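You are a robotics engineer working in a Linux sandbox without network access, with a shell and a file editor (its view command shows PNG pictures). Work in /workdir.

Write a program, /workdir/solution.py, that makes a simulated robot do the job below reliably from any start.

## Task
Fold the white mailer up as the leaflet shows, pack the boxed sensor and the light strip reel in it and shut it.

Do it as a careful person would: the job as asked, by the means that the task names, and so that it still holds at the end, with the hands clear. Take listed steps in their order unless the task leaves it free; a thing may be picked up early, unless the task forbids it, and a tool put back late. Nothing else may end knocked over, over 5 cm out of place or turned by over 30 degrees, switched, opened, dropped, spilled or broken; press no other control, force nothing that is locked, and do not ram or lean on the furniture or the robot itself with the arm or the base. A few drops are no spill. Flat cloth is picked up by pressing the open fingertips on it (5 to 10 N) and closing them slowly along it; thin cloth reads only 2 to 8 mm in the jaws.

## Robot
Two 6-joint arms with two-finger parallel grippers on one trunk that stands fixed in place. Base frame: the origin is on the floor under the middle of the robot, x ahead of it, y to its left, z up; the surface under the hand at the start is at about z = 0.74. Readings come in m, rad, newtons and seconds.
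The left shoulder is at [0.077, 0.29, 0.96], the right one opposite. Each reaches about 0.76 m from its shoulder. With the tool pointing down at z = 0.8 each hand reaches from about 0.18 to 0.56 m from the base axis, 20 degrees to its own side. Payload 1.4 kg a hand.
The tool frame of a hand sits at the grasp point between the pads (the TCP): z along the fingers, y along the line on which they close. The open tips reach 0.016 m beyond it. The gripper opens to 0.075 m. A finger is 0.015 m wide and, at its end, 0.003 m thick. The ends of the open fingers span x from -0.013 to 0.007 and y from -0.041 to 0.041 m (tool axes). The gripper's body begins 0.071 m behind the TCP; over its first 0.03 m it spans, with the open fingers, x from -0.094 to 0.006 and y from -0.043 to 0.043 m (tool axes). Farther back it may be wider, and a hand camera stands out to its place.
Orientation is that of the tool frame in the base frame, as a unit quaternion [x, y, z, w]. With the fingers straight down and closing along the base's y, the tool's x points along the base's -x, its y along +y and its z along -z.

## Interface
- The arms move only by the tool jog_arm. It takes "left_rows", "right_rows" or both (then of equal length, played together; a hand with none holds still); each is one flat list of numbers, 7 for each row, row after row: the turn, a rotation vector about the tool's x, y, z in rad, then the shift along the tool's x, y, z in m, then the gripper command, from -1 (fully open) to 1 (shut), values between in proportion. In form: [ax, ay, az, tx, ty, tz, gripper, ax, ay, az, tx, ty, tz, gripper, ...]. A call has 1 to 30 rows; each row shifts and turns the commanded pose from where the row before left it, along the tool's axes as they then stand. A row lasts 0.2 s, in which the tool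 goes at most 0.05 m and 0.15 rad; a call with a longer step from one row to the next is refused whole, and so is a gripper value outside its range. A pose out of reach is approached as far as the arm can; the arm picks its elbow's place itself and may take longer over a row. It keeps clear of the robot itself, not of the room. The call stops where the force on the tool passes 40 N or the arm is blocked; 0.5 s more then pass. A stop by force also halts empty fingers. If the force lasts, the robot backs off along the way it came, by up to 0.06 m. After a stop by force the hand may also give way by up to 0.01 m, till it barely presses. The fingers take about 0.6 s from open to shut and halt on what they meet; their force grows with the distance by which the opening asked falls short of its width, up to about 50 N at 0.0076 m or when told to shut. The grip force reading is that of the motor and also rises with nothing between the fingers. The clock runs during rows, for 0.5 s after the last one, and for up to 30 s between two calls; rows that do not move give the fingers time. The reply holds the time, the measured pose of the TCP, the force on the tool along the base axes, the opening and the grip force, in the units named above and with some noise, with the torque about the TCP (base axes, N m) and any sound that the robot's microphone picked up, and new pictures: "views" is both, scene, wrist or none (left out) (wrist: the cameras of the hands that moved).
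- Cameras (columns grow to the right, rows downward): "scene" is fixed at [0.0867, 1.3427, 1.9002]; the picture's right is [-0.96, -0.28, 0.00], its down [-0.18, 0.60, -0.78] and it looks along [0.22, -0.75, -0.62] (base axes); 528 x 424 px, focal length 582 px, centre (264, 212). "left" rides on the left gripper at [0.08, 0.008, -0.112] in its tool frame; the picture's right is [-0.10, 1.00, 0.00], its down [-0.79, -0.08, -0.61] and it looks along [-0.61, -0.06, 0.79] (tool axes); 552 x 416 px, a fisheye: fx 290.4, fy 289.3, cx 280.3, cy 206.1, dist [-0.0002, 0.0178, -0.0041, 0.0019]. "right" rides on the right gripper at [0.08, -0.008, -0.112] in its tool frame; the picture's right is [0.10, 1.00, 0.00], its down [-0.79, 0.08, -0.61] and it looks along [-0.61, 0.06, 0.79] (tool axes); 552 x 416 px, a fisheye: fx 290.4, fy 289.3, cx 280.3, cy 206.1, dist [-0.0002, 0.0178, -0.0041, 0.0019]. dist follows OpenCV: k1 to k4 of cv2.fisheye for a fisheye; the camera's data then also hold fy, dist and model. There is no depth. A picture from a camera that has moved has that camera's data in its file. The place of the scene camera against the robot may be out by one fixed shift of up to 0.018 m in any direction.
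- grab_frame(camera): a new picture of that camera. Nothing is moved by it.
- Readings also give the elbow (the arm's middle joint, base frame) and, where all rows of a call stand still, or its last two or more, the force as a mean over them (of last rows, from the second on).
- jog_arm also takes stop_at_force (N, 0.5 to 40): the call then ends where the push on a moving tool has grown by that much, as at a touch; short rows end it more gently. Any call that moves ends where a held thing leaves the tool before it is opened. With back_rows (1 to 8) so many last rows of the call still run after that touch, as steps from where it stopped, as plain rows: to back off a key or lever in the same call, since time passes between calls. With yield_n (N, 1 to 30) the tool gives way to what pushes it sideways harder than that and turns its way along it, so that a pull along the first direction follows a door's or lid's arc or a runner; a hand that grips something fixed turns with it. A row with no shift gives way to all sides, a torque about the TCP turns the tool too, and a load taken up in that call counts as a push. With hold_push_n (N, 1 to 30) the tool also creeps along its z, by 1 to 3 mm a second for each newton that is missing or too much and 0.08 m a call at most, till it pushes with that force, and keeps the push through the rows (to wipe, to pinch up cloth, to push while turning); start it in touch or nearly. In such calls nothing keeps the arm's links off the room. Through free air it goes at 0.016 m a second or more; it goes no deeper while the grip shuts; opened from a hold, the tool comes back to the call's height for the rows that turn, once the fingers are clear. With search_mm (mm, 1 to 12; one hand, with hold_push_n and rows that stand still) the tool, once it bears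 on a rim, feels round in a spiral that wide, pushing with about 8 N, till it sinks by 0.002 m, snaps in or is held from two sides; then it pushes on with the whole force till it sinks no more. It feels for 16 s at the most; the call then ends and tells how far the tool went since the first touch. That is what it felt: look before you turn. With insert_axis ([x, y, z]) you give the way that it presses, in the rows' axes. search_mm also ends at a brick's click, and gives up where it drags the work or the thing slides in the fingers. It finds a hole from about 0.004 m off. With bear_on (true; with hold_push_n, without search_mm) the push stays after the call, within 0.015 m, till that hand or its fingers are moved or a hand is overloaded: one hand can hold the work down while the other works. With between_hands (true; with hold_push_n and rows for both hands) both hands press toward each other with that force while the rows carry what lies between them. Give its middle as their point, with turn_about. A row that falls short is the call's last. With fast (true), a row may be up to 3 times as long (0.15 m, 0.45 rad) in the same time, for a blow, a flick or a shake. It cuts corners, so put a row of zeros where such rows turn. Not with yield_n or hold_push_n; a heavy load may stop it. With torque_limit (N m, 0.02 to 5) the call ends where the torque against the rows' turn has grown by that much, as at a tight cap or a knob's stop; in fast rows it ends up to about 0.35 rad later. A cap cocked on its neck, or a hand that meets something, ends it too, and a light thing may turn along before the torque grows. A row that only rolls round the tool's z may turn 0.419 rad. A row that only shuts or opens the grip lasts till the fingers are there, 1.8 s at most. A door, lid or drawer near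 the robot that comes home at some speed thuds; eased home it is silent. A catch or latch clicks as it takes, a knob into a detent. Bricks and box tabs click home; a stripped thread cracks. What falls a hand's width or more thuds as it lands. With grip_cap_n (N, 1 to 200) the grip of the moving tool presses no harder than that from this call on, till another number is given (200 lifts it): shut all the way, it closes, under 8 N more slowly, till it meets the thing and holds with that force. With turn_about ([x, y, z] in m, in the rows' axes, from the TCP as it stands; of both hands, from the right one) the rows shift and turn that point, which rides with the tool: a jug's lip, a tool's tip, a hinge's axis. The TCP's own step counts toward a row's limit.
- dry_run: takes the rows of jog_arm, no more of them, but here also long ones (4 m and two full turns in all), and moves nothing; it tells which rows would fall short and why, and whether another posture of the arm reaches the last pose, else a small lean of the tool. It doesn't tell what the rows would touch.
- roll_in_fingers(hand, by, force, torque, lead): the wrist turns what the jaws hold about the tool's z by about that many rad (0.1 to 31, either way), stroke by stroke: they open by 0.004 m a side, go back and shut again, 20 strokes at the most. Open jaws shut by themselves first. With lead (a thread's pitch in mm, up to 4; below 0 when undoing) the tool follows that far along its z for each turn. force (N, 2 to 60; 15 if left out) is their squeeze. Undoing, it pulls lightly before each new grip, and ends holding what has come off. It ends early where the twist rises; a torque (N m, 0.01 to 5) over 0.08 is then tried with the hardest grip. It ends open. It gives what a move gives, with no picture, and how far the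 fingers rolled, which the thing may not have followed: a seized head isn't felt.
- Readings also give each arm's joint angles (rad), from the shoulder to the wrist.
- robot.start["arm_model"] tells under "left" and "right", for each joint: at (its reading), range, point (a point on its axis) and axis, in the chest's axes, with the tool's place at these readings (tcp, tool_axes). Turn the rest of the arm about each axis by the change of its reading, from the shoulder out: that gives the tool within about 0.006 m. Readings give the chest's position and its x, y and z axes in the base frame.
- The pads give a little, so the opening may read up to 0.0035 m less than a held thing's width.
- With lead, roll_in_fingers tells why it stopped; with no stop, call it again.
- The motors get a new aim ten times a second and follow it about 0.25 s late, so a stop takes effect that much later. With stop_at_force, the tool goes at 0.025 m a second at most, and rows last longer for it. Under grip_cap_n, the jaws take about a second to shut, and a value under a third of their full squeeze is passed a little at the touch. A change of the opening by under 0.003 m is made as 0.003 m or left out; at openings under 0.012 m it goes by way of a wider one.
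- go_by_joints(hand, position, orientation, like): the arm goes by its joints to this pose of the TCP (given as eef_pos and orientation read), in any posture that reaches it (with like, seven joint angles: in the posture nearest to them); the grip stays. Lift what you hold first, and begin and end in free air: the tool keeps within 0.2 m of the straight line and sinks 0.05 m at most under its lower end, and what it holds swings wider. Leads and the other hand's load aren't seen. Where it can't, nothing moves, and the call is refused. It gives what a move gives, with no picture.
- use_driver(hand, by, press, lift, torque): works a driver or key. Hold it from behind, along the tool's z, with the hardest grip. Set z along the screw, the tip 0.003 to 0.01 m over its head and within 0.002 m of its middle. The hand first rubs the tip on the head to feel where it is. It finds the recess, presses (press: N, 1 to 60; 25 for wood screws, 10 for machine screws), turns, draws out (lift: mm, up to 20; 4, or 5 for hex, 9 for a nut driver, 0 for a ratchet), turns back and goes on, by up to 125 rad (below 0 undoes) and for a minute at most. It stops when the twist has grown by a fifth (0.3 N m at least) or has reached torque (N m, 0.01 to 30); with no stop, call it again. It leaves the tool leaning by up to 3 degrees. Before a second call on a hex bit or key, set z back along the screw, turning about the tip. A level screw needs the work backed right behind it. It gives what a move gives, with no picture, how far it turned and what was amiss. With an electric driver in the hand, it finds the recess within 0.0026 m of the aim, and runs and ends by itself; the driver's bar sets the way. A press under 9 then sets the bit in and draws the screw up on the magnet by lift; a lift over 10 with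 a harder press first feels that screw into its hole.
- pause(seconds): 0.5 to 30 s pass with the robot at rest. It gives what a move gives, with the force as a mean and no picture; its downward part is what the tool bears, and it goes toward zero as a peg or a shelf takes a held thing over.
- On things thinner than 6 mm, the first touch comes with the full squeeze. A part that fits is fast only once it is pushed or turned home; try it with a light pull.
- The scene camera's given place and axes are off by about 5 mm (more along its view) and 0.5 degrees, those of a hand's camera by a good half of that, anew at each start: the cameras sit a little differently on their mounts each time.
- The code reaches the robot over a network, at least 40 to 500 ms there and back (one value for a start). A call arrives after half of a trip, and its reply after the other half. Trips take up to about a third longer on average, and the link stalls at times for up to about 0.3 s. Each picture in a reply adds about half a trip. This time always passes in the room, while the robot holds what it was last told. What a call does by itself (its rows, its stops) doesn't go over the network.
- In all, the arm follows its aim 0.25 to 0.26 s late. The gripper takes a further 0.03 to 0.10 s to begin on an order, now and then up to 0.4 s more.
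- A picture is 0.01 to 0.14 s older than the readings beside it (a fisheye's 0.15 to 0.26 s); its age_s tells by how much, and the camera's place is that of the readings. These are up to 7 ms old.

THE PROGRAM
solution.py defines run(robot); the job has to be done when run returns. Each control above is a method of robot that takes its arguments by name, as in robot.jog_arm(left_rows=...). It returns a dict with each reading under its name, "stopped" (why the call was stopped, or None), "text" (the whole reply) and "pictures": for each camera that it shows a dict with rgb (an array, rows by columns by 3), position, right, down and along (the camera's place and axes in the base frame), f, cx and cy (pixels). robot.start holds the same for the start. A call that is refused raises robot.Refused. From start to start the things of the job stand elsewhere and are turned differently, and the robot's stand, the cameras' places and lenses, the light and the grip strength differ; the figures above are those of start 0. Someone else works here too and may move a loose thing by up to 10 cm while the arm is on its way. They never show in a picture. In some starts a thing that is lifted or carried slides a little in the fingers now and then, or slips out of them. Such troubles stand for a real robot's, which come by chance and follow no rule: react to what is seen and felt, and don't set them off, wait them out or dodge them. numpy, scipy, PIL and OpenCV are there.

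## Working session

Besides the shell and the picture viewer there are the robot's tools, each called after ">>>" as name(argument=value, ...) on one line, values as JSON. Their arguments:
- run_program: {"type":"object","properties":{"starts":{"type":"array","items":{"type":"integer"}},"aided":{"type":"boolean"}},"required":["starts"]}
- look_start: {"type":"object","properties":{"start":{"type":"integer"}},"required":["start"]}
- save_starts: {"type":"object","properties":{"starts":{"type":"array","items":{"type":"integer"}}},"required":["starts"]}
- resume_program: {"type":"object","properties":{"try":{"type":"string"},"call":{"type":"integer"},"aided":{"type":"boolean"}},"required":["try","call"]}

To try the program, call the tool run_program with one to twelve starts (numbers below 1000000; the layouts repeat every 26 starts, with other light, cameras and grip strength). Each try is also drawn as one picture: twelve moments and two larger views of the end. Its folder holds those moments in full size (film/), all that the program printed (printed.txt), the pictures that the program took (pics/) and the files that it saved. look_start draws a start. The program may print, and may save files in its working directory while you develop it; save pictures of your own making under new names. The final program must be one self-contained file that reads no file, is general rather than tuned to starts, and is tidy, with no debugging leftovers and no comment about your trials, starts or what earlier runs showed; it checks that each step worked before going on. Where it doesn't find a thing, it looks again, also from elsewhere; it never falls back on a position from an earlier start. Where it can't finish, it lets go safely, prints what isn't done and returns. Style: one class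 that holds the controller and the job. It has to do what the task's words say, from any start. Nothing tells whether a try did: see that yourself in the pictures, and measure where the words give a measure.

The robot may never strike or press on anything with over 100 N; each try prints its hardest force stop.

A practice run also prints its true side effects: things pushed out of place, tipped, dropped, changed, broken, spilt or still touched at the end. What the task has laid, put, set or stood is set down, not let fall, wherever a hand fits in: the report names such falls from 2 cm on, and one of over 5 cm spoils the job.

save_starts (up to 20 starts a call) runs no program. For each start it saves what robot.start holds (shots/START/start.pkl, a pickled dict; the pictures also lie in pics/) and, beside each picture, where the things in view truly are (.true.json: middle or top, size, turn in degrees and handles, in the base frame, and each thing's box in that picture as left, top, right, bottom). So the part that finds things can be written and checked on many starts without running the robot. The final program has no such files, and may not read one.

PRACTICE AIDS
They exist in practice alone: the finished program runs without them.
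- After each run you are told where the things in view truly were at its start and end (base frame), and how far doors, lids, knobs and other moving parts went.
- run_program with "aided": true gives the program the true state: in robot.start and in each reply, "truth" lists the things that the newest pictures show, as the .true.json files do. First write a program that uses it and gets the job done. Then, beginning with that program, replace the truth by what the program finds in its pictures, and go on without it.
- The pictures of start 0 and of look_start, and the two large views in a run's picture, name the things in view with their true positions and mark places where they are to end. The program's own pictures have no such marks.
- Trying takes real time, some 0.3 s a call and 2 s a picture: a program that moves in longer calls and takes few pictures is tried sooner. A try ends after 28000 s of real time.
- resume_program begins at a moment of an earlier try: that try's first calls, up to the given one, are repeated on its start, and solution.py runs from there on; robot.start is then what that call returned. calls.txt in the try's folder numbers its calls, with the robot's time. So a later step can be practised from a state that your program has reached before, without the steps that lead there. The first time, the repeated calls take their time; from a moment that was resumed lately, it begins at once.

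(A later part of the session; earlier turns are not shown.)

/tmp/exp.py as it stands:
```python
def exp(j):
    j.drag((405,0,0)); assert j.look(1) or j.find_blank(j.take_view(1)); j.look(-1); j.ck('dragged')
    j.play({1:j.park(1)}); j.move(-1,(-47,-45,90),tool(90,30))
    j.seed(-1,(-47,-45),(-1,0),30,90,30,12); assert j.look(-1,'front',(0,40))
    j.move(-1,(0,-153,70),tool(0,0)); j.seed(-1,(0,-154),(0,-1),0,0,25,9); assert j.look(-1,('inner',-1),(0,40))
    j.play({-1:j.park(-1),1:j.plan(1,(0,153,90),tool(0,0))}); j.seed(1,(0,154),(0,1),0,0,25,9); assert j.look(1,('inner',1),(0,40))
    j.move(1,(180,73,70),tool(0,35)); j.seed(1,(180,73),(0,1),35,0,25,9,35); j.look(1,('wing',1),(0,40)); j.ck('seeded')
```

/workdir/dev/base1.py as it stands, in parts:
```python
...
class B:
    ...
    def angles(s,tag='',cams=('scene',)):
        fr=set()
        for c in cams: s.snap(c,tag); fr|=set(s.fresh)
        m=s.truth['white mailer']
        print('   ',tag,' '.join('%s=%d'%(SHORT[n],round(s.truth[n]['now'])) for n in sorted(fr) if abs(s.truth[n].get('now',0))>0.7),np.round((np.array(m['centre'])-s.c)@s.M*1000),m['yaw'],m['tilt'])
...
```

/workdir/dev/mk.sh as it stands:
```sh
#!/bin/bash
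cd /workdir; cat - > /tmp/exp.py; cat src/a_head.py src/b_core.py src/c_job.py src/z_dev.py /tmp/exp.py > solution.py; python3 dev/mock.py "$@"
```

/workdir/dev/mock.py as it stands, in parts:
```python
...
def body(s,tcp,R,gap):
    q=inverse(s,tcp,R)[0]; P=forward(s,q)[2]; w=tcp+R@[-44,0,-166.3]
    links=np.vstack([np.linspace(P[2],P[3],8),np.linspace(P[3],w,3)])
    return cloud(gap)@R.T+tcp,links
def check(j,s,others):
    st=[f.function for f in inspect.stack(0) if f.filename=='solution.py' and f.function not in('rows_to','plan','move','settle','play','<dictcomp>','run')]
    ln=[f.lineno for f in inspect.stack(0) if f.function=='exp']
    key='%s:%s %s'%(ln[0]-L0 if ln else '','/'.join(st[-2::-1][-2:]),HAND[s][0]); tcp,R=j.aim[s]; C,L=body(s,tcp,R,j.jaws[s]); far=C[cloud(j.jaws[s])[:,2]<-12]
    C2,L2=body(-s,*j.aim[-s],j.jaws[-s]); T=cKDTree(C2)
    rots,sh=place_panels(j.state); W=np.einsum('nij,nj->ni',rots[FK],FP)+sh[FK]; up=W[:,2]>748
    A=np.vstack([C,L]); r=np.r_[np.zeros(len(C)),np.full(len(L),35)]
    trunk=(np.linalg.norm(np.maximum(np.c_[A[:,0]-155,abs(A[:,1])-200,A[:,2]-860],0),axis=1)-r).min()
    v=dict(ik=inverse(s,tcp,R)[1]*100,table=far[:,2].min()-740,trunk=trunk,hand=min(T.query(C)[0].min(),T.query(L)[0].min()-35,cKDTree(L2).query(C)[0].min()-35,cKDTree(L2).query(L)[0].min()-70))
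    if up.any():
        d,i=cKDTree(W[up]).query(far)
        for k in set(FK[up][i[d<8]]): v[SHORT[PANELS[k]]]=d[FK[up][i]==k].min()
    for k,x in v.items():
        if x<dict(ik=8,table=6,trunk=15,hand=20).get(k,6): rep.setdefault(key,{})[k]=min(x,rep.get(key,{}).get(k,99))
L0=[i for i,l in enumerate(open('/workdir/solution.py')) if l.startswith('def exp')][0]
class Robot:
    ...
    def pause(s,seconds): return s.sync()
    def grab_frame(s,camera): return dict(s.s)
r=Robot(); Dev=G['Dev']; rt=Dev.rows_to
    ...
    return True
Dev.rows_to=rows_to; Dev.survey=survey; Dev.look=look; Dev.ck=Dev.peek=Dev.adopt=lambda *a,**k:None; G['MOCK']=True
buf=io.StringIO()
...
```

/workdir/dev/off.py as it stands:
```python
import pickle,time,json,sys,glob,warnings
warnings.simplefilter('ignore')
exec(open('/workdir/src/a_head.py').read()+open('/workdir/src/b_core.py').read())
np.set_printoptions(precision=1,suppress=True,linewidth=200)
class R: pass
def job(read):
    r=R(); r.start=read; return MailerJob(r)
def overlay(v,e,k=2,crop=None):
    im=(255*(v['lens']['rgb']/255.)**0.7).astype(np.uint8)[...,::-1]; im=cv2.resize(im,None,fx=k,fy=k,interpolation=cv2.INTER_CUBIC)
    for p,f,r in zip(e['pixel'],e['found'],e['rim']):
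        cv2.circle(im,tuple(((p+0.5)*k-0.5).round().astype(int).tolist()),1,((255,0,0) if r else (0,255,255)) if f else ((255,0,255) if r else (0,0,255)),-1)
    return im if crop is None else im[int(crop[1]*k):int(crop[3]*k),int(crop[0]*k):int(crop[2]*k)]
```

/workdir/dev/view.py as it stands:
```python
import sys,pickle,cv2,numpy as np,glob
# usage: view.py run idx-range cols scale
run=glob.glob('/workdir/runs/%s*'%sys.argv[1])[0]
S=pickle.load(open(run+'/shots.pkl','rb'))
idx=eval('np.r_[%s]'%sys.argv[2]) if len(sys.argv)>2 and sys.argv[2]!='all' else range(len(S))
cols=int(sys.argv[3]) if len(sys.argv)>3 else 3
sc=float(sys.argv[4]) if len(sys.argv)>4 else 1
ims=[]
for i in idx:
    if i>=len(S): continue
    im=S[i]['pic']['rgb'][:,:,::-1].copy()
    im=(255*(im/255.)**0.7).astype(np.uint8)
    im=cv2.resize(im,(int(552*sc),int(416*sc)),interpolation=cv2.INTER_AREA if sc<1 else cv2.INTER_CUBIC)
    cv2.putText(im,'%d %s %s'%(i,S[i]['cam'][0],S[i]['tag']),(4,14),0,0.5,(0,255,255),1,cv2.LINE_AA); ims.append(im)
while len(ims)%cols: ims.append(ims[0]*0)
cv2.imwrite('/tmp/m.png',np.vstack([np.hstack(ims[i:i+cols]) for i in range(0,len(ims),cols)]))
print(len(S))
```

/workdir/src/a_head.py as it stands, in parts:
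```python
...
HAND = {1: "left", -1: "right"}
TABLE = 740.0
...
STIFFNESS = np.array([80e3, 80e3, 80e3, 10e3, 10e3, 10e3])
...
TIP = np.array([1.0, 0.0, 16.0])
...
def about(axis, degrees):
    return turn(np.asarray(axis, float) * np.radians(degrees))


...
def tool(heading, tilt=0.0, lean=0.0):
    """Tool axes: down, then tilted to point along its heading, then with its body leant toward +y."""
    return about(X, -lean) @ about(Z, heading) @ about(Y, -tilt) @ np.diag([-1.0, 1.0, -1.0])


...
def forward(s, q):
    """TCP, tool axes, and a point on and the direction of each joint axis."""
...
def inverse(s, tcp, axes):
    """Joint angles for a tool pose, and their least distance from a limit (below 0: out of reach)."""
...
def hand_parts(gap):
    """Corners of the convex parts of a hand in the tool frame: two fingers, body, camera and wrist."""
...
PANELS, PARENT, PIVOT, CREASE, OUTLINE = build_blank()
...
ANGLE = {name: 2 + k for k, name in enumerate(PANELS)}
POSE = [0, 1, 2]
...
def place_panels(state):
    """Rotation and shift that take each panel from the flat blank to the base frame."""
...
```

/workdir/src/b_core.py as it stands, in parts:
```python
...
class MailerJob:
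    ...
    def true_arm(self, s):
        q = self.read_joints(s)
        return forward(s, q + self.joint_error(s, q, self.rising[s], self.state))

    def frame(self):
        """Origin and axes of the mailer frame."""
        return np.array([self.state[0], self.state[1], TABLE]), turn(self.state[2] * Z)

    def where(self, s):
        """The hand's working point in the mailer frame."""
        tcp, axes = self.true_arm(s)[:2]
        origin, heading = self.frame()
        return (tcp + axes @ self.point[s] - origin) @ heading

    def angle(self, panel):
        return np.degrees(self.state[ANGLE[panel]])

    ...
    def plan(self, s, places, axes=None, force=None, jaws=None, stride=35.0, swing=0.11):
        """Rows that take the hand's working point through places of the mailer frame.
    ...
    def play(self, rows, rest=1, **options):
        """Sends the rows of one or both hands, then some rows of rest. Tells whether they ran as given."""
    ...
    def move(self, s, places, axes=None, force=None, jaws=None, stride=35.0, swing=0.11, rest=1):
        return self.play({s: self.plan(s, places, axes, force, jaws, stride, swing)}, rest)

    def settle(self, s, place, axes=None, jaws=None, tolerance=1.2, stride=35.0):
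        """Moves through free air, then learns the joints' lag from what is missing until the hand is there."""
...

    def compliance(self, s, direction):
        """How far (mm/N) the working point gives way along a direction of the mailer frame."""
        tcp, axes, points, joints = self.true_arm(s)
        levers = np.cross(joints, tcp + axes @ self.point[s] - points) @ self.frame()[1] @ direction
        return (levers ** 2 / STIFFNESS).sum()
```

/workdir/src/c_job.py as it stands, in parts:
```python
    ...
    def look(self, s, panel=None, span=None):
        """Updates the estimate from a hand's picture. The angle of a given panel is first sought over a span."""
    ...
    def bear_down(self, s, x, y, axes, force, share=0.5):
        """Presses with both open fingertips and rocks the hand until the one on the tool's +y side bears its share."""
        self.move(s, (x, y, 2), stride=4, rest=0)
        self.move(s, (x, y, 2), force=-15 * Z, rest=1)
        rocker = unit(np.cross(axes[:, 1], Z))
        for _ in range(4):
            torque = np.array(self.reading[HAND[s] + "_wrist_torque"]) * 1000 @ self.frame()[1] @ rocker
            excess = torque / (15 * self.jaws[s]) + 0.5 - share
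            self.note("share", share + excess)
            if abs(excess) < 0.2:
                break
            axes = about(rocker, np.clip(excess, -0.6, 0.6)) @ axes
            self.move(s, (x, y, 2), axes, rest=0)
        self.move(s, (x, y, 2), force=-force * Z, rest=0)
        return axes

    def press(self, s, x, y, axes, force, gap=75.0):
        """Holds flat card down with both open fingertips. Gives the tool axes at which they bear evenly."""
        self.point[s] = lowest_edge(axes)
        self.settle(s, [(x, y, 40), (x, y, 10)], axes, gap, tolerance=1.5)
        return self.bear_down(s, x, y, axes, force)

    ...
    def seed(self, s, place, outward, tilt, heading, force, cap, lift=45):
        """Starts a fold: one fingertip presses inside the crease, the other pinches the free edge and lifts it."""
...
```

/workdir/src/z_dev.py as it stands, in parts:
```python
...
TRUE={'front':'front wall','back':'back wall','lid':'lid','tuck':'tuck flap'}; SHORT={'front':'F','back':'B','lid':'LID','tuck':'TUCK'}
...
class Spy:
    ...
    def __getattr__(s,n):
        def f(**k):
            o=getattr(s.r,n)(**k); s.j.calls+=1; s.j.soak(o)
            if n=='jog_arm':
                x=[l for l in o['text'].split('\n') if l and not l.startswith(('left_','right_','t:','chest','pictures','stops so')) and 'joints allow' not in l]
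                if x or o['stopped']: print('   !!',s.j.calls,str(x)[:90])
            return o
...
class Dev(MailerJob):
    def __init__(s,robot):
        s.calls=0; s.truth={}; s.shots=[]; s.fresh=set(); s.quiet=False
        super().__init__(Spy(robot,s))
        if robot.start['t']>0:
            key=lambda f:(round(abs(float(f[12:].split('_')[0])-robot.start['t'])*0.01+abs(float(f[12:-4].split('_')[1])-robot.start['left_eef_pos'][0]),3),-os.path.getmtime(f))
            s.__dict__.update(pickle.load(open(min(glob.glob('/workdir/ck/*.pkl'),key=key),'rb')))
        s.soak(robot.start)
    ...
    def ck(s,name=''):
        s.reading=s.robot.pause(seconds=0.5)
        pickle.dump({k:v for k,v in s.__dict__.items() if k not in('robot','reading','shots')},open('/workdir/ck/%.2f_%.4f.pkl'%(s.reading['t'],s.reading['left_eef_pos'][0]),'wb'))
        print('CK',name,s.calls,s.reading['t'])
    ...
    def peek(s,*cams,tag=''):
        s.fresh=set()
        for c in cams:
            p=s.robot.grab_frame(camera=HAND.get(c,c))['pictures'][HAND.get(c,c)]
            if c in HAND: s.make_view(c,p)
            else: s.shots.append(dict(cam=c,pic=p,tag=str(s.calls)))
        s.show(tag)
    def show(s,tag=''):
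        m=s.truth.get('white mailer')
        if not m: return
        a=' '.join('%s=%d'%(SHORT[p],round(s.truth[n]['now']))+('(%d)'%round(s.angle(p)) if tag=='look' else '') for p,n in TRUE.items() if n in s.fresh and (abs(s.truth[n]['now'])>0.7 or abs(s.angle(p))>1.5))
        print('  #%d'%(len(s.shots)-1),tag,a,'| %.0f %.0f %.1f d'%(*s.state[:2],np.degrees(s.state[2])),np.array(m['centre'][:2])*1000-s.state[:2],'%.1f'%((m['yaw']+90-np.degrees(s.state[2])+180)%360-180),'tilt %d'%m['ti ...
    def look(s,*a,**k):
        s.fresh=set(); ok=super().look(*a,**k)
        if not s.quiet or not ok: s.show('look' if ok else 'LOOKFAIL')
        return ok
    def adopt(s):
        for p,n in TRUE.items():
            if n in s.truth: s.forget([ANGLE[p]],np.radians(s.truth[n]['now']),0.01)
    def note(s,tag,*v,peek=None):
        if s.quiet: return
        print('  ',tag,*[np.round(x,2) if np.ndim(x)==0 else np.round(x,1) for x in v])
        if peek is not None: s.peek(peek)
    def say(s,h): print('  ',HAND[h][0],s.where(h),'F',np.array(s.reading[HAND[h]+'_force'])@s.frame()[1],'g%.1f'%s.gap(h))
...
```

View /workdir/start0/pics/000_scene.png

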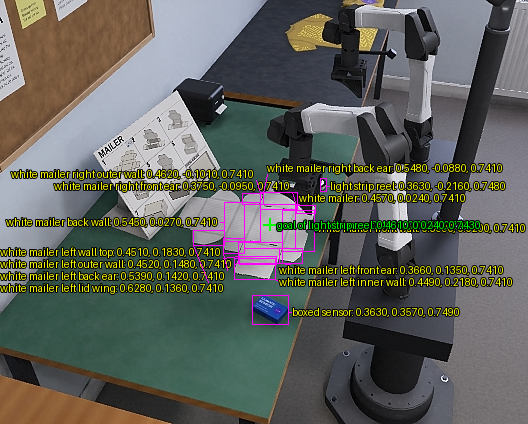

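View /workdir/runs/034_start11/film.png

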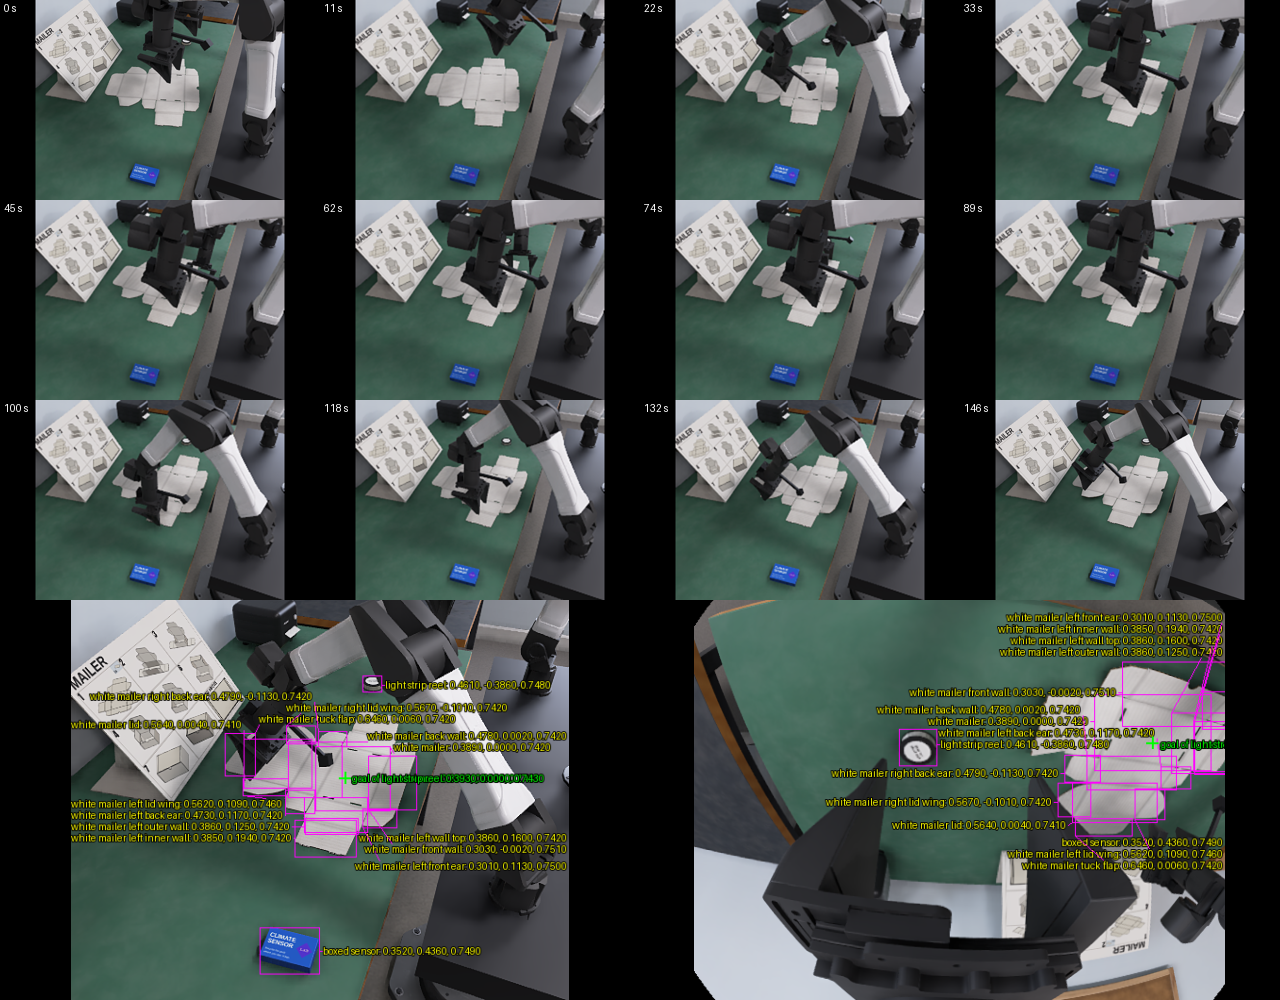

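```bash
cd /workdir; python3 - <<'E'
import json
t=json.load(open('start0/pics/000_scene.true.json'))
for x in t['things']:
    if x['name'] in ('white mailer','white mailer left inner wall','white mailer lid','boxed sensor','light strip reel') or 'mailer' not in x['name']: print(x)
print([k for k in t])
E
cat dev/layouts.py | head -30; python3 dev/layouts.py | head -40; python3 dev/view.py 034 2,3,4,6,7,12 3 0.8
```

```text
import pickle,json,cv2,numpy as np,sys
sys.path.insert(0,'dev')
exec(open('dev/kin.py').read()+open('dev/cam.py').read()+open('dev/flat.py').read())
ims=[]
for n in range(26):
    s=pickle.load(open('shots/%d/start.pkl'%n,'rb')); tr={}
    for c in ('scene','left','right'):
        for t in json.load(open('shots/%d/pics/000_%s.true.json'%(n,c)))['things']: tr[t['name']]=t
    res=0.005
    im=ortho(s['pictures']['scene'],np.array([1.05,0.6,0.74]),np.array([0,-1.,0]),np.array([-1.,0,0]),(0,1.2),(0,0.95),res).copy()
    px=lambda p:(int((0.6-p[1])/res),int((1.05-p[0])/res))
    m=tr['white mailer']; a=np.radians(m['yaw']+90); M=np.array([[np.cos(a),-np.sin(a)],[np.sin(a),np.cos(a)]])
    O=np.r_[HALF,HALF[::-1]*[1,-1]]@M.T+m['centre'][:2]
    cv2.polylines(im,[np.array([px(p) for p in O])],True,(255,0,0),1)
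    for k,c in (('boxed sensor',(0,200,255)),('light strip reel',(255,255,0))):
        if k in tr: cv2.circle(im,px(tr[k]['centre']),6,c,1)
    cv2.drawMarker(im,px((0.42,0)),(255,0,255),0,8); cv2.putText(im,str(n),(2,12),0,0.5,(255,255,0),1)
    ims.append(im[:,:,::-1])
    print(n,m['centre'][:2],m['yaw']+90,tr.get('boxed sensor',{}).get('centre'),tr.get('light strip reel',{}).get('centre'))
while len(ims)%6: ims.append(ims[0]*0)
cv2.imwrite('/tmp/m.png',np.vstack([np.hstack(ims[i:i+6]) for i in range(0,len(ims),6)]))
0 [0.457, 0.024] 2.0 [0.363, 0.357, 0.749] [0.363, -0.216, 0.748]
1 [0.456, 0.085] -7.0 [0.395, 0.417, 0.749] [0.539, -0.174, 0.748]
2 [0.456, 0.116] -47.0 [0.46, 0.468, 0.749] [0.37, -0.217, 0.748]
3 [0.401, -0.038] 11.0 [0.419, 0.33, 0.749] [0.519, -0.44, 0.748]
4 [0.518, 0.034] 225.0 [0.489, 0.388, 0.749] [0.567, -0.333, 0.748]
5 [0.467, 0.018] -50.0 [0.532, 0.317, 0.749] [0.424, -0.33, 0.748]
6 [0.462, -0.036] -24.0 [0.568, 0.343, 0.749] [0.471, -0.476, 0.748]
7 [0.469, 0.042] 29.0 [0.465, 0.333, 0.749] [0.523, -0.264, 0.748]
8 [0.467, 0.103] -69.0 [0.414, 0.385, 0.749] [0.306, -0.225, 0.748]
9 [0.406, 0.011] 22.0 [0.343, 0.439, 0.749] [0.33, -0.237, 0.748]
10 [0.336, -0.157] 24.0 [0.484, 0.18, 0.749] [0.245, -0.411, 0.748]
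11 [0.413, 0.002] 16.0 [0.352, 0.436, 0.749] [0.461, -0.386, 0.748]
12 [0.428, -0.003] -37.0 [0.432, 0.296, 0.749] [0.419, -0.33, 0.748]
13 [0.484, -0.093] -12.0 [0.55, 0.281, 0.749] [0.523, -0.411, 0.748]
14 [0.396, 0.051] -41.0 [0.324, 0.305, 0.749] [0.36, -0.313, 0.748]
15 [0.47, 0.102] 19.0 [0.68, 0.415, 0.749] [0.435, -0.23, 0.748]
16 [0.419, -0.039] 30.0 [0.337, 0.268, 0.749] [0.392, -0.277, 0.748]
17 [0.432, 0.024] -27.0 [0.303, 0.343, 0.749] [0.49, -0.305, 0.748]
18 [0.32, -0.019] -26.0 [0.322, 0.382, 0.749] [0.247, -0.312, 0.748]
19 [0.441, -0.13] 11.0 [0.486, 0.329, 0.749] [0.357, -0.43, 0.748]
20 [0.334, -0.013] 5.0 [0.4, 0.355, 0.749] [0.322, -0.364, 0.748]
21 [0.38, 0.116] -33.0 [0.357, 0.393, 0.749] [0.326, -0.184, 0.748]
22 [0.475, 0.057] -52.0 [0.542, 0.495, 0.749] [0.432, -0.324, 0.748]
23 [0.397, 0.14] -11.0 [0.361, 0.411, 0.749] [0.4, -0.319, 0.748]
24 [0.341, 0.179] -72.0 [0.253, 0.402, 0.749] [0.263, -0.265, 0.748]
25 [0.327, 0.073] 12.0 [0.403, 0.407, 0.749] [0.484, -0.231, 0.748]
14Traceback (most recent call last):
  File "<stdin>", line 2, in <module>
FileNotFoundError: [Errno 2] No such file or directory: 'start0/pics/000_scene.true.json'
```

```bash
cd /workdir; python3 - <<'E'
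import json
t=json.load(open('shots/0/pics/000_scene.true.json'))
for x in t['things']:
    if x['name'] in ('white mailer','white mailer left inner wall','white mailer lid') or 'mailer' not in x['name']: print(x)
print([k for k in t])
E
python3 dev/view.py 034 2,3,4,6,7,12 3 0.8
```

```text
{'name': 'white mailer', 'centre': [0.457, 0.024, 0.741], 'size': [0.186, 0.113, 0.003], 'yaw': -88.0, 'tilt': 0, 'foot_top_z': [0.74, 0.743], 'box': [244, 204, 295, 248]}
{'name': 'boxed sensor', 'centre': [0.363, 0.357, 0.749], 'size': [0.08, 0.05, 0.019], 'yaw': 161.0, 'tilt': 0, 'foot_top_z': [0.74, 0.759], 'box': [252, 295, 288, 324]}
{'name': 'light strip reel', 'centre': [0.363, -0.216, 0.748], 'size': [0.056, 0.056, 0.017], 'yaw': 54.0, 'tilt': 0, 'foot_top_z': [0.74, 0.757], 'box': [320, 178, 326, 191]}
{'name': 'white mailer left inner wall', 'centre': [0.449, 0.218, 0.741], 'handles': [[0.449, 0.241, 0.741]], 'moves': 'turns', 'axis': [1.0, 0.04, 0.0], 'pivot': [0.451, 0.187, 0.741], 'now': 0.0, 'shut_open': [90.0, 0.0], 'box': [234, 258, 275, 279]}
['time_s', 'things']
14
```

View /tmp/m.png

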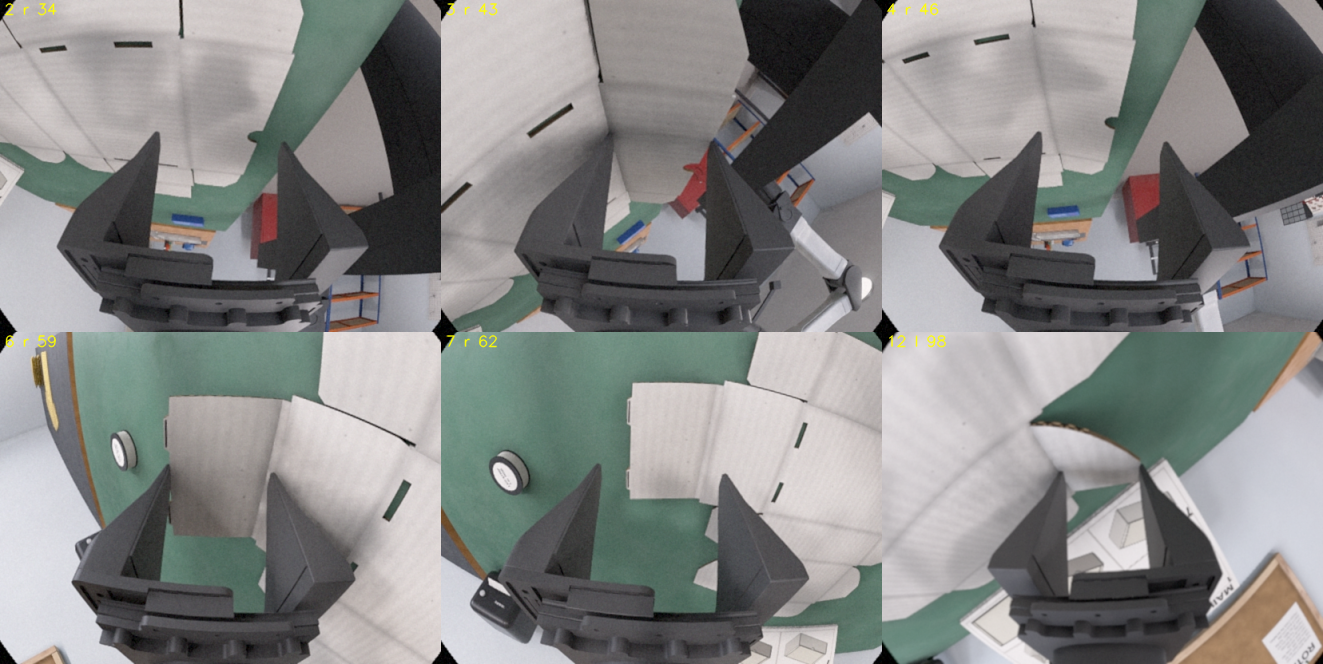

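```bash
cd /workdir; sed -n 38,42p runs/034_start11/calls.txt | cut -c1-400; python3 - <<'E'
import pickle
S=pickle.load(open('runs/034_start11/shots.pkl','rb'))
print(S[3]['read']['text'][:1500])
E
grep -h "out of reach" runs/*/printed.txt | cut -c1-330 | sort | uniq | head -8
```

```text
38 46.4 s jog_arm
39 47.5 s jog_arm
40 48.5 s jog_arm
41 54.9 s jog_arm
42 58.2 s jog_arm
t: 58.2
left_eef_pos: [0.2955, 0.3272, 0.9775]
left_orientation: [-0.028, 0.997, -0.016, 0.075]
left_force: [-1.1, -0.6, -1.6]
left_wrist_torque: [0.02, -0.02, 0.05]
left_finger_gap: 0.0
left_finger_force: 43.2
left_joint angles: [-0.134, -0.101, 0.0, 1.916, 1.18, 1.522, -0.075]
left_elbow: [0.0528, 0.2988, 1.2231]
right_eef_pos: [0.3265, -0.0571, 0.7786]
right_orientation: [-0.558, 0.703, 0.429, -0.099]
right_force: [-3.4, 1.6, 28.5]
right_wrist_torque: [-0.15, -0.59, -0.23]
right_finger_gap: 0.0592
right_finger_force: 14.5
right_joint angles: [0.478, 1.063, 0.0, 1.279, 1.286, 0.766, -1.075]
right_elbow: [0.2832, -0.185, 1.0881]
right joints allow a turn about the tool's z of: [3.316, -0.873]
chest position: [-0.0002, 0.0001, 0.96]
chest axes: [[1.0, 0.0, 0.0003], [0.0, 1.0, -0.0001], [-0.0003, 0.0001, 1.0]]
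   !! 40 ["right hand out of reach, approached as far as the arm can: row 2 (row 2: the arm would m
   !! ["left hand out of reach, approached as far as the arm can: row 1 (row 1: the arm would meet the robot's body; short by 0.003 m and 0.0 rad)"]
   !! ["left hand out of reach, approached as far as the arm can: row 1 (row 1: the arm would meet the robot's body; short by 0.005 m and 0.0 rad)"]
   !! ["left hand out of reach, approached as far as the arm can: row 1 (row 1: the arm would meet the robot's body; short by 0.011 m and 0.0 rad)"]
   !! ["left hand out of reach, approached as far as the arm can: row 2 (row 2: the arm would meet the robot's body; short by 0.006 m and 0.0 rad)"]
   !! ["left hand out of reach, approached as far as the arm can: row 3 (row 3: the arm can't take that pose from this posture; short by 0.024 m and 0.035 rad)"]
   !! ['left hand out of reach, approached as far as the arm can: row 1 (row 1: the arm would meet the other arm; short by 0.009 m and 0.035 rad)']
   !! ['left hand out of reach, approached as far as the arm can: row 1 (row 1: the arm would meet the other arm; short by 0.013 m and 0.052 rad)']
```

```bash
cd /workdir; python3 - <<'E'
import re
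p='src/b_core.py'; t=open(p).read()
i=t.index('    def compliance(self')
t=t[:i]+'''    def compliance(self, s):
        """How far (mm/N) the working point gives way, in the mailer frame."""
        tcp, axes, points, joints = self.true_arm(s)
        levers = np.cross(joints, tcp + axes @ self.point[s] - points) @ self.frame()[1]
        return levers.T @ (levers / STIFFNESS[:, None])

    def follow(self, s, places, axes, forces, stride=12.0):
        """Takes the working point through places against a load, making up at each for what the last fell short."""
        count, extra = len(places), np.zeros(3)
        for place, own, force in zip(places, np.broadcast_to(axes, (count, 3, 3)), np.broadcast_to(forces, (count, 3))):
            self.move(s, place, own, force + extra, stride=stride, rest=0)
            missing = place - self.where(s)
            self.note("follow", place, missing, force + extra, trace=s)
            extra = extra + 0.7 * np.linalg.solve(self.compliance(s) + 0.3 * np.eye(3), missing)
            extra *= min(1, 9 / max(np.linalg.norm(extra), 1e-6))
        return missing

    def on_card(self, panel, point, angles={}):
        """Place in the mailer frame of a point given on the flat blank, and the normal of the panel's inner face."""
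        state = self.state.copy()
        state[POSE] = 0
        for name, degrees in angles.items():
            state[ANGLE[name]] = np.radians(degrees)
        rot, shift = (each[PANELS.index(panel)] for each in place_panels(state))
        return rot @ point + shift - TABLE * Z, rot[:, 2]
'''
open(p,'w').write(t)
p='src/c_job.py'; t=open(p).read()
t=t.replace("axes = about(rocker, np.clip(excess, -0.6, 0.6)) @ axes","axes = about(rocker, 3 * np.clip(excess, -0.6, 0.6)) @ axes")
open(p,'w').write(t)
p='src/z_dev.py'; t=open(p).read()
t=t.replace("""    def note(s,tag,*v,peek=None):
        if s.quiet: return
""","""    def note(s,tag,*v,peek=None,trace=None):
        if s.quiet or (trace and not s.trace): return
        if trace and s.trace>1: s.fresh=set(); s.robot.grab_frame(camera='scene'); v=(*v,); tag=' '.join('%s=%d'%(SHORT[p],round(s.truth[n]['now'])) for p,n in TRUE.items() if n in s.fresh and abs(s.truth[n]['now']-s.angle(p))>3)
""").replace("s.quiet=False","s.quiet=False; s.trace=0; s.cheat=True").replace("""        if not s.quiet or not ok: s.show('look' if ok else 'LOOKFAIL')
""","""        if not s.quiet or not ok: s.show('look' if ok else 'LOOKFAIL')
        if s.cheat: s.adopt()
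""").replace("if k not in('robot','reading','shots')","if k not in('robot','reading','shots','trace','cheat','quiet')").replace("            s.__dict__.update(pickle.load(open(min(glob.glob('/workdir/ck/*.pkl'),key=key),'rb')))","            s.__dict__.update(pickle.load(open(min(glob.glob('/workdir/ck/*.pkl'),key=key),'rb'))); s.quiet=False").replace("str(x)[:90]","str(x)[-110:]")
open(p,'w').write(t)
p='dev/mock.py'; t=open(p).read()
t=t.replace("    if up.any():\n","""    tc,Rc=j.command[s]; Cc,Lc=body(s,tc,Rc,j.jaws[s]); A=np.vstack([Cc,Lc])
    v['cmdtrunk']=(np.linalg.norm(np.maximum(np.c_[A[:,0]-155,abs(A[:,1])-200,A[:,2]-860],0),axis=1)-np.r_[np.zeros(len(Cc)),np.full(len(Lc),35)]).min()
    v['cmdik']=inverse(s,tc,Rc)[1]*100
    Cd,Ld=body(-s,*j.command[-s],j.jaws[-s]); v['cmdhand']=min(T.query(Cc)[0].min(),cKDTree(Cd).query(Cc)[0].min(),cKDTree(Ld).query(Lc)[0].min()-70)
    if up.any():
""").replace("dict(ik=8,table=6,trunk=15,hand=20)","dict(ik=8,table=6,trunk=15,hand=20,cmdtrunk=15,cmdhand=15,cmdik=1)").replace("'settle','play',","'settle','play','follow',")
t=t.replace("Dev.ck=Dev.peek=Dev.adopt=lambda *a,**k:None;","Dev.ck=Dev.peek=lambda *a,**k:None;").replace("    def grab_frame(s,camera): return dict(s.s)","    def grab_frame(s,camera): return dict(s.s)")
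open(p,'w').write(t)
E
dev/mk.sh ck146.3 <<'E'
def exp(j):
    j.adopt(); j.trace=2
    j.move(1,(0,153,90),tool(0,0)); j.seed(1,(0,154),(0,1),0,0,25,9); j.look(1,('inner',1),(0,40))
    j.play({1:j.plan(1,(190,170,90),tool(0,25,45),jaws=0),-1:j.plan(-1,(-20,-20,80),tool(0,25))})
    j.look(-1); j.press(-1,-20,-10,tool(0,25),20)
    j.ck('held')
    j.point[1]=TIP
    j.settle(1,[(188,152,30),(188,150,9)],tool(0,25,45))
    j.move(1,(188,150,3),force=-1*Z); j.move(1,(188,128,3),force=(0,-1.5,-1),stride=6); j.say(1); j.peek(1,-1)
    th=np.array([4,9,16,25,35,45,55,65,75,85]); y=np.interp(th,[0,10,25,85],[128,122,116,106]); h=np.interp(th,[0,25,85],[-1,-8,5])
    P,N=zip(*[j.on_card('back',(188,yy,hh),{'back':t}) for t,yy,hh in zip(th,y,h)])
    A=[tool(0,t,45) for t in np.interp(th,[25,75],[25,0])]
    j.follow(1,P,A,1.2*np.array(N)); j.peek(1,-1,'scene'); j.ck('phase1')
E
```

```text
mock t=45
```

>>> resume_program(try="034_start11", call=102, aided=true)

```text
start 11: the program ran to its end; ended at 215 s after 68 calls; force stops 0; side effects: kit mailer is still touched; picture: runs/035_start11/film.png
truly, at the start (base frame, m): white mailer middle [0.413, 0.002, 0.741], turned -74.0 degrees; boxed sensor middle [0.352, 0.436, 0.749], turned -175.0 degrees; white mailer inside top [0.417, 0.003, 0.743], turned -74.0 degrees; light strip reel middle [0.461, -0.386, 0.748], turned -156.0 degrees; white mailer right front ear middle [0.36, -0.132, 0.741], turned to -0.0 degrees (shut 90.0, open 0.0); white mailer right outer wall middle [0.447, -0.118, 0.741], turned to -0.0 degrees (shut 90.0, open 0.0); white mailer right wall top middle [0.456, -0.152, 0.741], turned to 0.0 degrees (shut 90.0, open 0.0); white mailer right inner wall middle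 [0.465, -0.185, 0.741], turned to 0.0 degrees (shut 90.0, open 0.0); white mailer left inner wall middle [0.361, 0.189, 0.741], turned to 0.0 degrees (shut 90.0, open 0.0); white mailer left wall top middle [0.37, 0.156, 0.741], turned to 0.0 degrees (shut 90.0, open 0.0); white mailer front wall middle [0.329, -0.021, 0.741], turned to 0.0 degrees (shut 90.0, open 0.0); white mailer left outer wall middle [0.379, 0.123, 0.741], turned to -0.0 degrees (shut 90.0, open 0.0); white mailer left front ear middle [0.299, 0.09, 0.741], turned to -0.0 degrees (shut 90.0, open 0.0); white mailer left back ear middle [0.466, 0.136, 0.741], turned to 0.0 degrees (shut 90.0, open 0.0); white mailer right back ear middle [0.527, -0.085, 0.741], turned to 0.0 degrees (shut 90.0, open 0.0); white mailer back wall middle [0.498, 0.026, 0.741], turned to -0.0 degrees (shut 90.0, open 0.0)
truly, at the end (base frame, m): white mailer middle [0.389, 0.001, 0.741], turned -89.0 degrees; boxed sensor middle [0.352, 0.436, 0.749], turned -175.0 degrees; white mailer inside top [0.393, 0.001, 0.743], turned -89.0 degrees; light strip reel middle [0.461, -0.386, 0.748], turned -156.0 degrees; white mailer front wall middle [0.303, -0.001, 0.751], turned to 17.0 degrees (shut 90.0, open 0.0); white mailer back wall middle [0.478, 0.003, 0.742], turned to 0.1 degrees (shut 90.0, open 0.0); white mailer right outer wall middle [0.392, -0.124, 0.742], turned to 0.0 degrees (shut 90.0, open 0.0); white mailer right front ear middle [0.306, -0.116, 0.75], turned to 0.0 degrees (shut 90.0, open 0.0); white mailer left outer wall middle [0.387, 0.126, 0.742], turned to 0.0 degrees (shut 90.0, open 0.0); white mailer left back ear middle [0.474, 0.117, 0.742], turned to 0.1 degrees (shut 90.0, open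 0.0); white mailer right back ear middle [0.478, -0.112, 0.742], turned to 0.0 degrees (shut 90.0, open 0.0); white mailer right wall top middle [0.393, -0.159, 0.742], turned to 0.4 degrees (shut 90.0, open 0.0); white mailer left front ear middle [0.302, 0.114, 0.75], turned to 0.0 degrees (shut 90.0, open 0.0); white mailer left wall top middle [0.386, 0.161, 0.742], turned to 0.5 degrees (shut 90.0, open 0.0); white mailer left inner wall middle [0.385, 0.193, 0.753], turned to 20.3 degrees (shut 90.0, open 0.0); white mailer left lid wing middle [0.562, 0.107, 0.752], turned to 26.3 degrees (shut 90.0, open 0.0)
truly, parts that move: white mailer right front ear turns from 90 (shut) to 0 (open) degrees: -0 at the start, -0 to -0 on the way, 0 at the end; white mailer right outer wall turns from 90 (shut) to 0 (open) degrees: -0 at the start, -0.1 to -0 on the way, 0 at the end; white mailer right wall top turns from 90 (shut) to 0 (open) degrees: 0 at the start, 0 to 0.8 on the way, 0.4 at the end; white mailer right inner wall turns from 90 (shut) to 0 (open) degrees: 0 at the start, 0 to 50 on the way, 20.6 at the end; white mailer left inner wall turns from 90 (shut) to 0 (open) degrees: 0 at the start, 0 to 49.4 on the way, 20.3 at the end; white mailer left wall top turns from 90 (shut) to 0 (open) degrees: 0 at the start, 0 to 1 on the way, 0.5 at the end; white mailer front wall turns from 90 (shut) to 0 (open) degrees: 0 at the start, 0 to 44.8 on the way, 17 at the end; white mailer left outer wall turns from 90 (shut) to 0 (open) degrees: -0 at the start, -0.1 to 0.1 on the way, 0 at the end
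  #0 look F=17(17) Lw=11(11) Ri=21(21) | 393 2 1.3 d [-4.  -1.7] -0.3 
   share 0.04
   share 0.64
   share -0.05
   share 0.48
   gap 69.7 [ -1.8 157.4  -0.6]
   gap 60.7
  #1  F=17 Lt=1 Li=49 Lw=11 Ri=21 | 393 2 1.3 d [-4.  -0.7] -0.3 
  #2 look F=17(17) Li=20(18) Lw=11(11) Ri=21(21) | 393 2 1.3 d [-3.7 -0.8] -0.3 
  #3 look F=17(17) Li=20(20) Lw=11(11) Ri=21(21) | 391 -0 1.1 d [-2.2  1.1] -0.1 
   share 0.84
   share 0.21
   share 0.91
   share 0.23
CK held 138 192.8
   l [184.4 133.4   1.6] F [-2.2  1.8  2. ] g0.0
  #5  F=17 Lw=11 | 391 -0 1.1 d [-2.2  1.1] -0.1 
   Lw=19 [187.8 125.6   8.6] [ 1.9 -6.7  1.1] [-0.1  0.   1.2]
   Lw=28 [186.9 122.6  18.6] [ 1.1 -6.1  0.8] [ 0.7 -1.4  0.4]
   Lw=38 [184.4 119.6  32.5] [-0.5 -4.1  3.2] [ 1.3 -2.7 -0.2]
   B=5 Lw=53 [179.1 116.   49.8] [-1.7  1.9  2.4] [ 1.  -3.1 -0. ]
   Lw=47 [167.6 114.3  72.1] [-1.   2.7  3.8] [ 0.1 -2.3  0.7]
   Lw=26 [152.1 112.7  91.9] [ 1.2  6.  -7.3] [-0.8 -1.3  1.6]
   Lw=26 [133.2 111.  108.4] [ 1.7  1.9 -2.9] [-0.7 -0.8  0.7]
   Lw=26 [111.5 109.3 121. ] [ 1.9 -0.  -0.2] [-0.6 -0.7  0.1]
   Lw=26 [ 87.8 107.7 129.3] [ 2.2 -0.6  2.7] [-0.4 -0.8 -0.2]
   Lw=26 [ 63.  106.  132.9] [ 1.7 -0.8  0.1] [-0.2 -0.8 -0. ]
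  #8  F=17 Li=20 Lw=26 | 391 -0 1.1 d [-2.2  1.1] -0.1 
CK phase1 170 214.5
```

```bash
cd /workdir; cat > /tmp/t.py <<'E'
exec(open('/workdir/dev/off.py').read())
c=np.array([391,0,740.])
for th in (0,10,20,40,60,80,100,120,140):
    out=[]
    for w in (0,15,30,45):
        ok=[]
        for p in range(-45,76,15):
            Rw=about(Y,-th); A=Rw@tool(0,-p,90-w)
            tip=c+np.array([56.5,0,1.5])+Rw@np.array([128,82+15*np.cos(np.radians(w)),15*np.sin(np.radians(w))])
            tcp=tip-A@TIP; q,m=inverse(1,tcp,A); P=np.vstack(hand_parts(7)[1::2]+hand_parts(7)[4:])@A.T+tcp
            J=forward(1,q)[2]
            tr=np.linalg.norm(np.maximum(np.c_[P[:,0]-155,abs(P[:,1])-200,P[:,2]-860],0),axis=1).min()
            if m>0.12 and P[:,2].min()>745 and J[3:,2].min()>790 and tr>20: ok.append(p)
        out.append('w%d:%s'%(w,'%d..%d'%(ok[0],ok[-1]) if ok else '-'))
    print(th,*out)
E
python3 /tmp/t.py; grep -h "" runs/02[2-6]*/printed.txt | grep -i "o=\|outer" | head -40 | cut -c1-170
```

```text
0 w0:- w15:- w30:- w45:-45..-15
10 w0:- w15:- w30:-30..0 w45:-30..0
20 w0:- w15:-15..0 w30:-30..0 w45:-30..0
40 w0:- w15:0..15 w30:-15..15 w45:-30..30
60 w0:15..15 w15:0..30 w30:0..45 w45:-15..45
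80 w0:15..60 w15:0..75 w30:0..75 w45:0..75
100 w0:15..75 w15:15..75 w30:15..75 w45:30..75
120 w0:15..75 w15:30..75 w30:45..75 w45:45..75
140 w0:30..75 w15:60..75 w30:75..75 w45:-
     Lfe=14 Li=28 Lo=8 Lt=4 [0. 0. 1.] -94.0 0
     Lfe=14 Li=36 Lo=14 Lt=9 [0. 0. 1.] -94.0 0
    a40 Lfe=14 Li=114 Lo=8 Lt=12 [0. 0. 1.] -94.0 0
    a60 Lfe=14 Li=120 Lo=7 Lt=9 [0. 0. 1.] -94.0 0
    set Lfe=14 Li=75 Lo=1 Lt=1 [0. 0. 1.] -94.0 0
```

```bash
cd /workdir; python3 - <<'E'
p='src/z_dev.py'; t=open(p).read()
t=t.replace("s.robot.grab_frame(camera='scene'); v=(*v,);","[s.robot.grab_frame(camera=c) for c in ('scene',HAND[-trace])];")
open(p,'w').write(t)
E
dev/mk.sh ck192.8 <<'E'
def fork(j,th,depth=14,r=128):
    P,A,F=[],[],[]
    for t in th:
        w=np.interp(t,[0,10,20,40,60,80,100],[45,35,25,20,15,5,0]); p=np.interp(t,[0,10,20,40,60,80,140],[-25,-20,-10,5,15,35,50])
        P.append(j.on_card(('wing',1),(56.5+r,82+depth,-1.5),{'back':t,('wing',1):w,'lid':0})[0]); A.append(about(Y,-t)@tool(0,-p,90-w)); F.append(2*about(Y,-t)@Z)
    return P,A,F
def exp(j):
    j.adopt(); j.trace=2
    j.point[1]=TIP+12.5*Y
    j.settle(1,[(185,152,30),(185,150,9)],tool(0,25,45),25)
    j.move(1,(185,150,3),force=-1*Z); j.follow(1,[(185,125,3),(185,104,3)],tool(0,25,45),(0,-2,-1),stride=6); j.peek(1,-1)
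    j.point[1]=TIP+4*Y; j.move(1,(185,94,9),force=(0,-2,0),jaws=8,stride=2); j.say(1); j.peek(1,-1)
    j.follow(1,*fork(j,[3,8,14,22,32,44,56,68,80,92,104])); j.peek(1,-1,'scene')
    P,A,F=fork(j,[90,75,60]); j.follow(1,P,A,0*Z); j.peek(1,-1,'scene'); j.ck('phase1')
E
```

```text
5: l Lw=4
6: l Lw=5
mock t=25
```

>>> resume_program(try="035_start11", call=138, aided=true)

```text
start 11: the program ran to its end; ended at 225 s after 64 calls; force stops 0; side effects: kit mailer is still touched; kit mailer left dust is still touched; picture: runs/036_start11/film.png
truly, at the start (base frame, m): white mailer middle [0.413, 0.002, 0.741], turned -74.0 degrees; boxed sensor middle [0.352, 0.436, 0.749], turned -175.0 degrees; white mailer inside top [0.417, 0.003, 0.743], turned -74.0 degrees; light strip reel middle [0.461, -0.386, 0.748], turned -156.0 degrees; white mailer right front ear middle [0.36, -0.132, 0.741], turned to -0.0 degrees (shut 90.0, open 0.0); white mailer right outer wall middle [0.447, -0.118, 0.741], turned to -0.0 degrees (shut 90.0, open 0.0); white mailer right wall top middle [0.456, -0.152, 0.741], turned to 0.0 degrees (shut 90.0, open 0.0); white mailer right inner wall middle [0.465, -0.185, 0.741], turned to 0.0 degrees (shut 90.0, open 0.0); white mailer left inner wall middle [0.361, 0.189, 0.741], turned to 0.0 degrees (shut 90.0, open 0.0); white mailer left wall top middle [0.37, 0.156, 0.741], turned to 0.0 degrees (shut 90.0, open 0.0); white mailer front wall middle [0.329, -0.021, 0.741], turned to 0.0 degrees (shut 90.0, open 0.0); white mailer left outer wall middle [0.379, 0.123, 0.741], turned to -0.0 degrees (shut 90.0, open 0.0); white mailer left front ear middle [0.299, 0.09, 0.741], turned to -0.0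 degrees (shut 90.0, open 0.0); white mailer left back ear middle [0.466, 0.136, 0.741], turned to 0.0 degrees (shut 90.0, open 0.0); white mailer right back ear middle [0.527, -0.085, 0.741], turned to 0.0 degrees (shut 90.0, open 0.0); white mailer back wall middle [0.498, 0.026, 0.741], turned to -0.0 degrees (shut 90.0, open 0.0)
truly, at the end (base frame, m): white mailer middle [0.389, 0.001, 0.741], turned -89.0 degrees; boxed sensor middle [0.352, 0.436, 0.749], turned -175.0 degrees; white mailer inside top [0.393, 0.001, 0.743], turned -89.0 degrees; light strip reel middle [0.461, -0.386, 0.748], turned -156.0 degrees; white mailer left lid wing middle [0.497, 0.108, 0.847], turned to 16.1 degrees (shut 90.0, open 0.0); white mailer front wall middle [0.303, -0.001, 0.751], turned to 17.0 degrees (shut 90.0, open 0.0); white mailer back wall middle [0.462, 0.002, 0.769], turned to 58.7 degrees (shut 90.0, open 0.0); white mailer left back ear middle [0.459, 0.117, 0.767], turned to 0.1 degrees (shut 90.0, open 0.0); white mailer lid middle [0.505, 0.003, 0.843], turned to 2.3 degrees (shut 90.0, open 0.0); white mailer right outer wall middle [0.392, -0.124, 0.742], turned to 0.0 degrees (shut 90.0, open 0.0); white mailer right front ear middle [0.307, -0.116, 0.75], turned to 0.0 degrees (shut 90.0, open 0.0); white mailer tuck flap middle [0.546, 0.004, 0.915], turned to -1.4 degrees (shut 90.0, open 0.0); white mailer right back ear middle [0.464, -0.112, 0.767], turned to 0.0 degrees (shut 90.0, open 0.0); white mailer left outer wall middle [0.387, 0.126, 0.742], turned to 0.0 degrees (shut 90.0, open 0.0); white mailer right wall top middle [0.393, -0.159, 0.742], turned to 0.4 degrees (shut 90.0, open 0.0); white mailer left front ear middle [0.302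, 0.114, 0.75], turned to 0.0 degrees (shut 90.0, open 0.0)
truly, parts that move: white mailer right front ear turns from 90 (shut) to 0 (open) degrees: -0 at the start, -0 to -0 on the way, 0 at the end; white mailer right outer wall turns from 90 (shut) to 0 (open) degrees: -0 at the start, -0 to -0 on the way, 0 at the end; white mailer right wall top turns from 90 (shut) to 0 (open) degrees: 0 at the start, 0 to 0.5 on the way, 0.4 at the end; white mailer right inner wall turns from 90 (shut) to 0 (open) degrees: 0 at the start, 0 to 20.6 on the way, 20.6 at the end; white mailer left inner wall turns from 90 (shut) to 0 (open) degrees: 0 at the start, 0 to 49.4 on the way, 20.3 at the end; white mailer left wall top turns from 90 (shut) to 0 (open) degrees: 0 at the start, 0 to 1 on the way, 0.5 at the end; white mailer front wall turns from 90 (shut) to 0 (open) degrees: 0 at the start, 0 to 17 on the way, 17 at the end; white mailer left outer wall turns from 90 (shut) to 0 (open) degrees: -0 at the start, -0.1 to -0 on the way, 0 at the end
   Lw=16 [185 125   3] [ 3.8 -1.6  0.4] [ 0. -2. -1.]
   Lw=26 [185 104   3] [ 0.6 -7.3  1. ] [ 0.8 -2.6 -1.6]
  #1  F=17 B=1 Lw=27 | 391 -0 1.1 d [-2.2  1.1] -0.1 
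   l [183.9  97.4   6.9] F [-4.3  1.8  0.7] g8.1
  #3  F=17 B=1 Lw=37 | 391 -0 1.1 d [-2.2  1.1] -0.1 
   B=4 Lw=37 [183.9  93.4  16.4] [-2.7 -4.   3.8] [-0.1  0.   2. ]
   B=8 Lw=35 [182.2  94.1  26.5] [-1.1 -1.3  0.3] [-0.8 -0.1  2.6]
   B=13 LID=6 Lw=31 [179.3  94.8  38.2] [ 0.3 -1.1 -1. ] [-1.1 -0.3  2.6]
   B=18 LID=8 Lw=27 [173.5  95.4  53.6] [-0.2 -1.1  1.7] [-1.1 -0.7  2.2]
   B=27 LID=8 Lw=26 [163.   95.5  72.6] [ 0.1 -0.   3.5] [-1.4 -0.8  2.2]
   B=40 LID=8 Lw=25 [146.4  95.7  92.7] [ 1.3 -0.8 -0. ] [-1.9 -0.6  2.4]
   B=52 LID=8 Lw=25 [126.1  95.9 109. ] [ 0.7 -0.1 -2.3] [-1.9 -0.9  2. ]
   B=64 LID=8 Lw=20 [103.3  96.  120.6] [ 0.4  0.4 -1.8] [-1.9 -1.2  1.3]
   B=75 LID=8 Lw=15 [ 79.   96.1 127.5] [-0.3  0.  -3.3] [-1.9 -1.3  0.6]
   B=87 LID=7 [ 53.   96.  129.5] [ 3.5 -0.9 -3.2] [-1.8 -1.6 -0.4]
   B=94 LID=5 TUCK=-8 [ 27.   96.  126.1] [-13.   -1.3  -5.6] [-1.  -2.4 -2. ]
  #6  F=17 B=94 LID=5 TUCK=-8 Lw=13 | 391 -0 1.1 d [-2.2  1.1] -0.1 
   !! 190 ['stopped in row 4 (left hand): the held thing left the tool; the commanded pose is now the measured one']
   B=85 LID=5 [ 57.4  96.1 129.5] [-3.4 -1.8  1.1] [0. 0. 0.]
   B=71 LID=4 Lw=16 [ 89.3  96.1 125.2] [-3.5 -3.6  4.2] [-0.4 -0.1  0.3]
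   B=59 Lw=16 [118.6  95.9 113.4] [ 1.9 -1.7  0.6] [-0.9 -0.3  0.9]
  #9  F=17 B=59 LID=2 TUCK=-1 Lw=16 | 391 -0 1.1 d [-2.2  1.1] -0.1 
CK phase1 202 225.0
```

```bash
cd /workdir; python3 dev/view.py 036 2,4,6,7,9,10 3 0.8
```

```text
10
```

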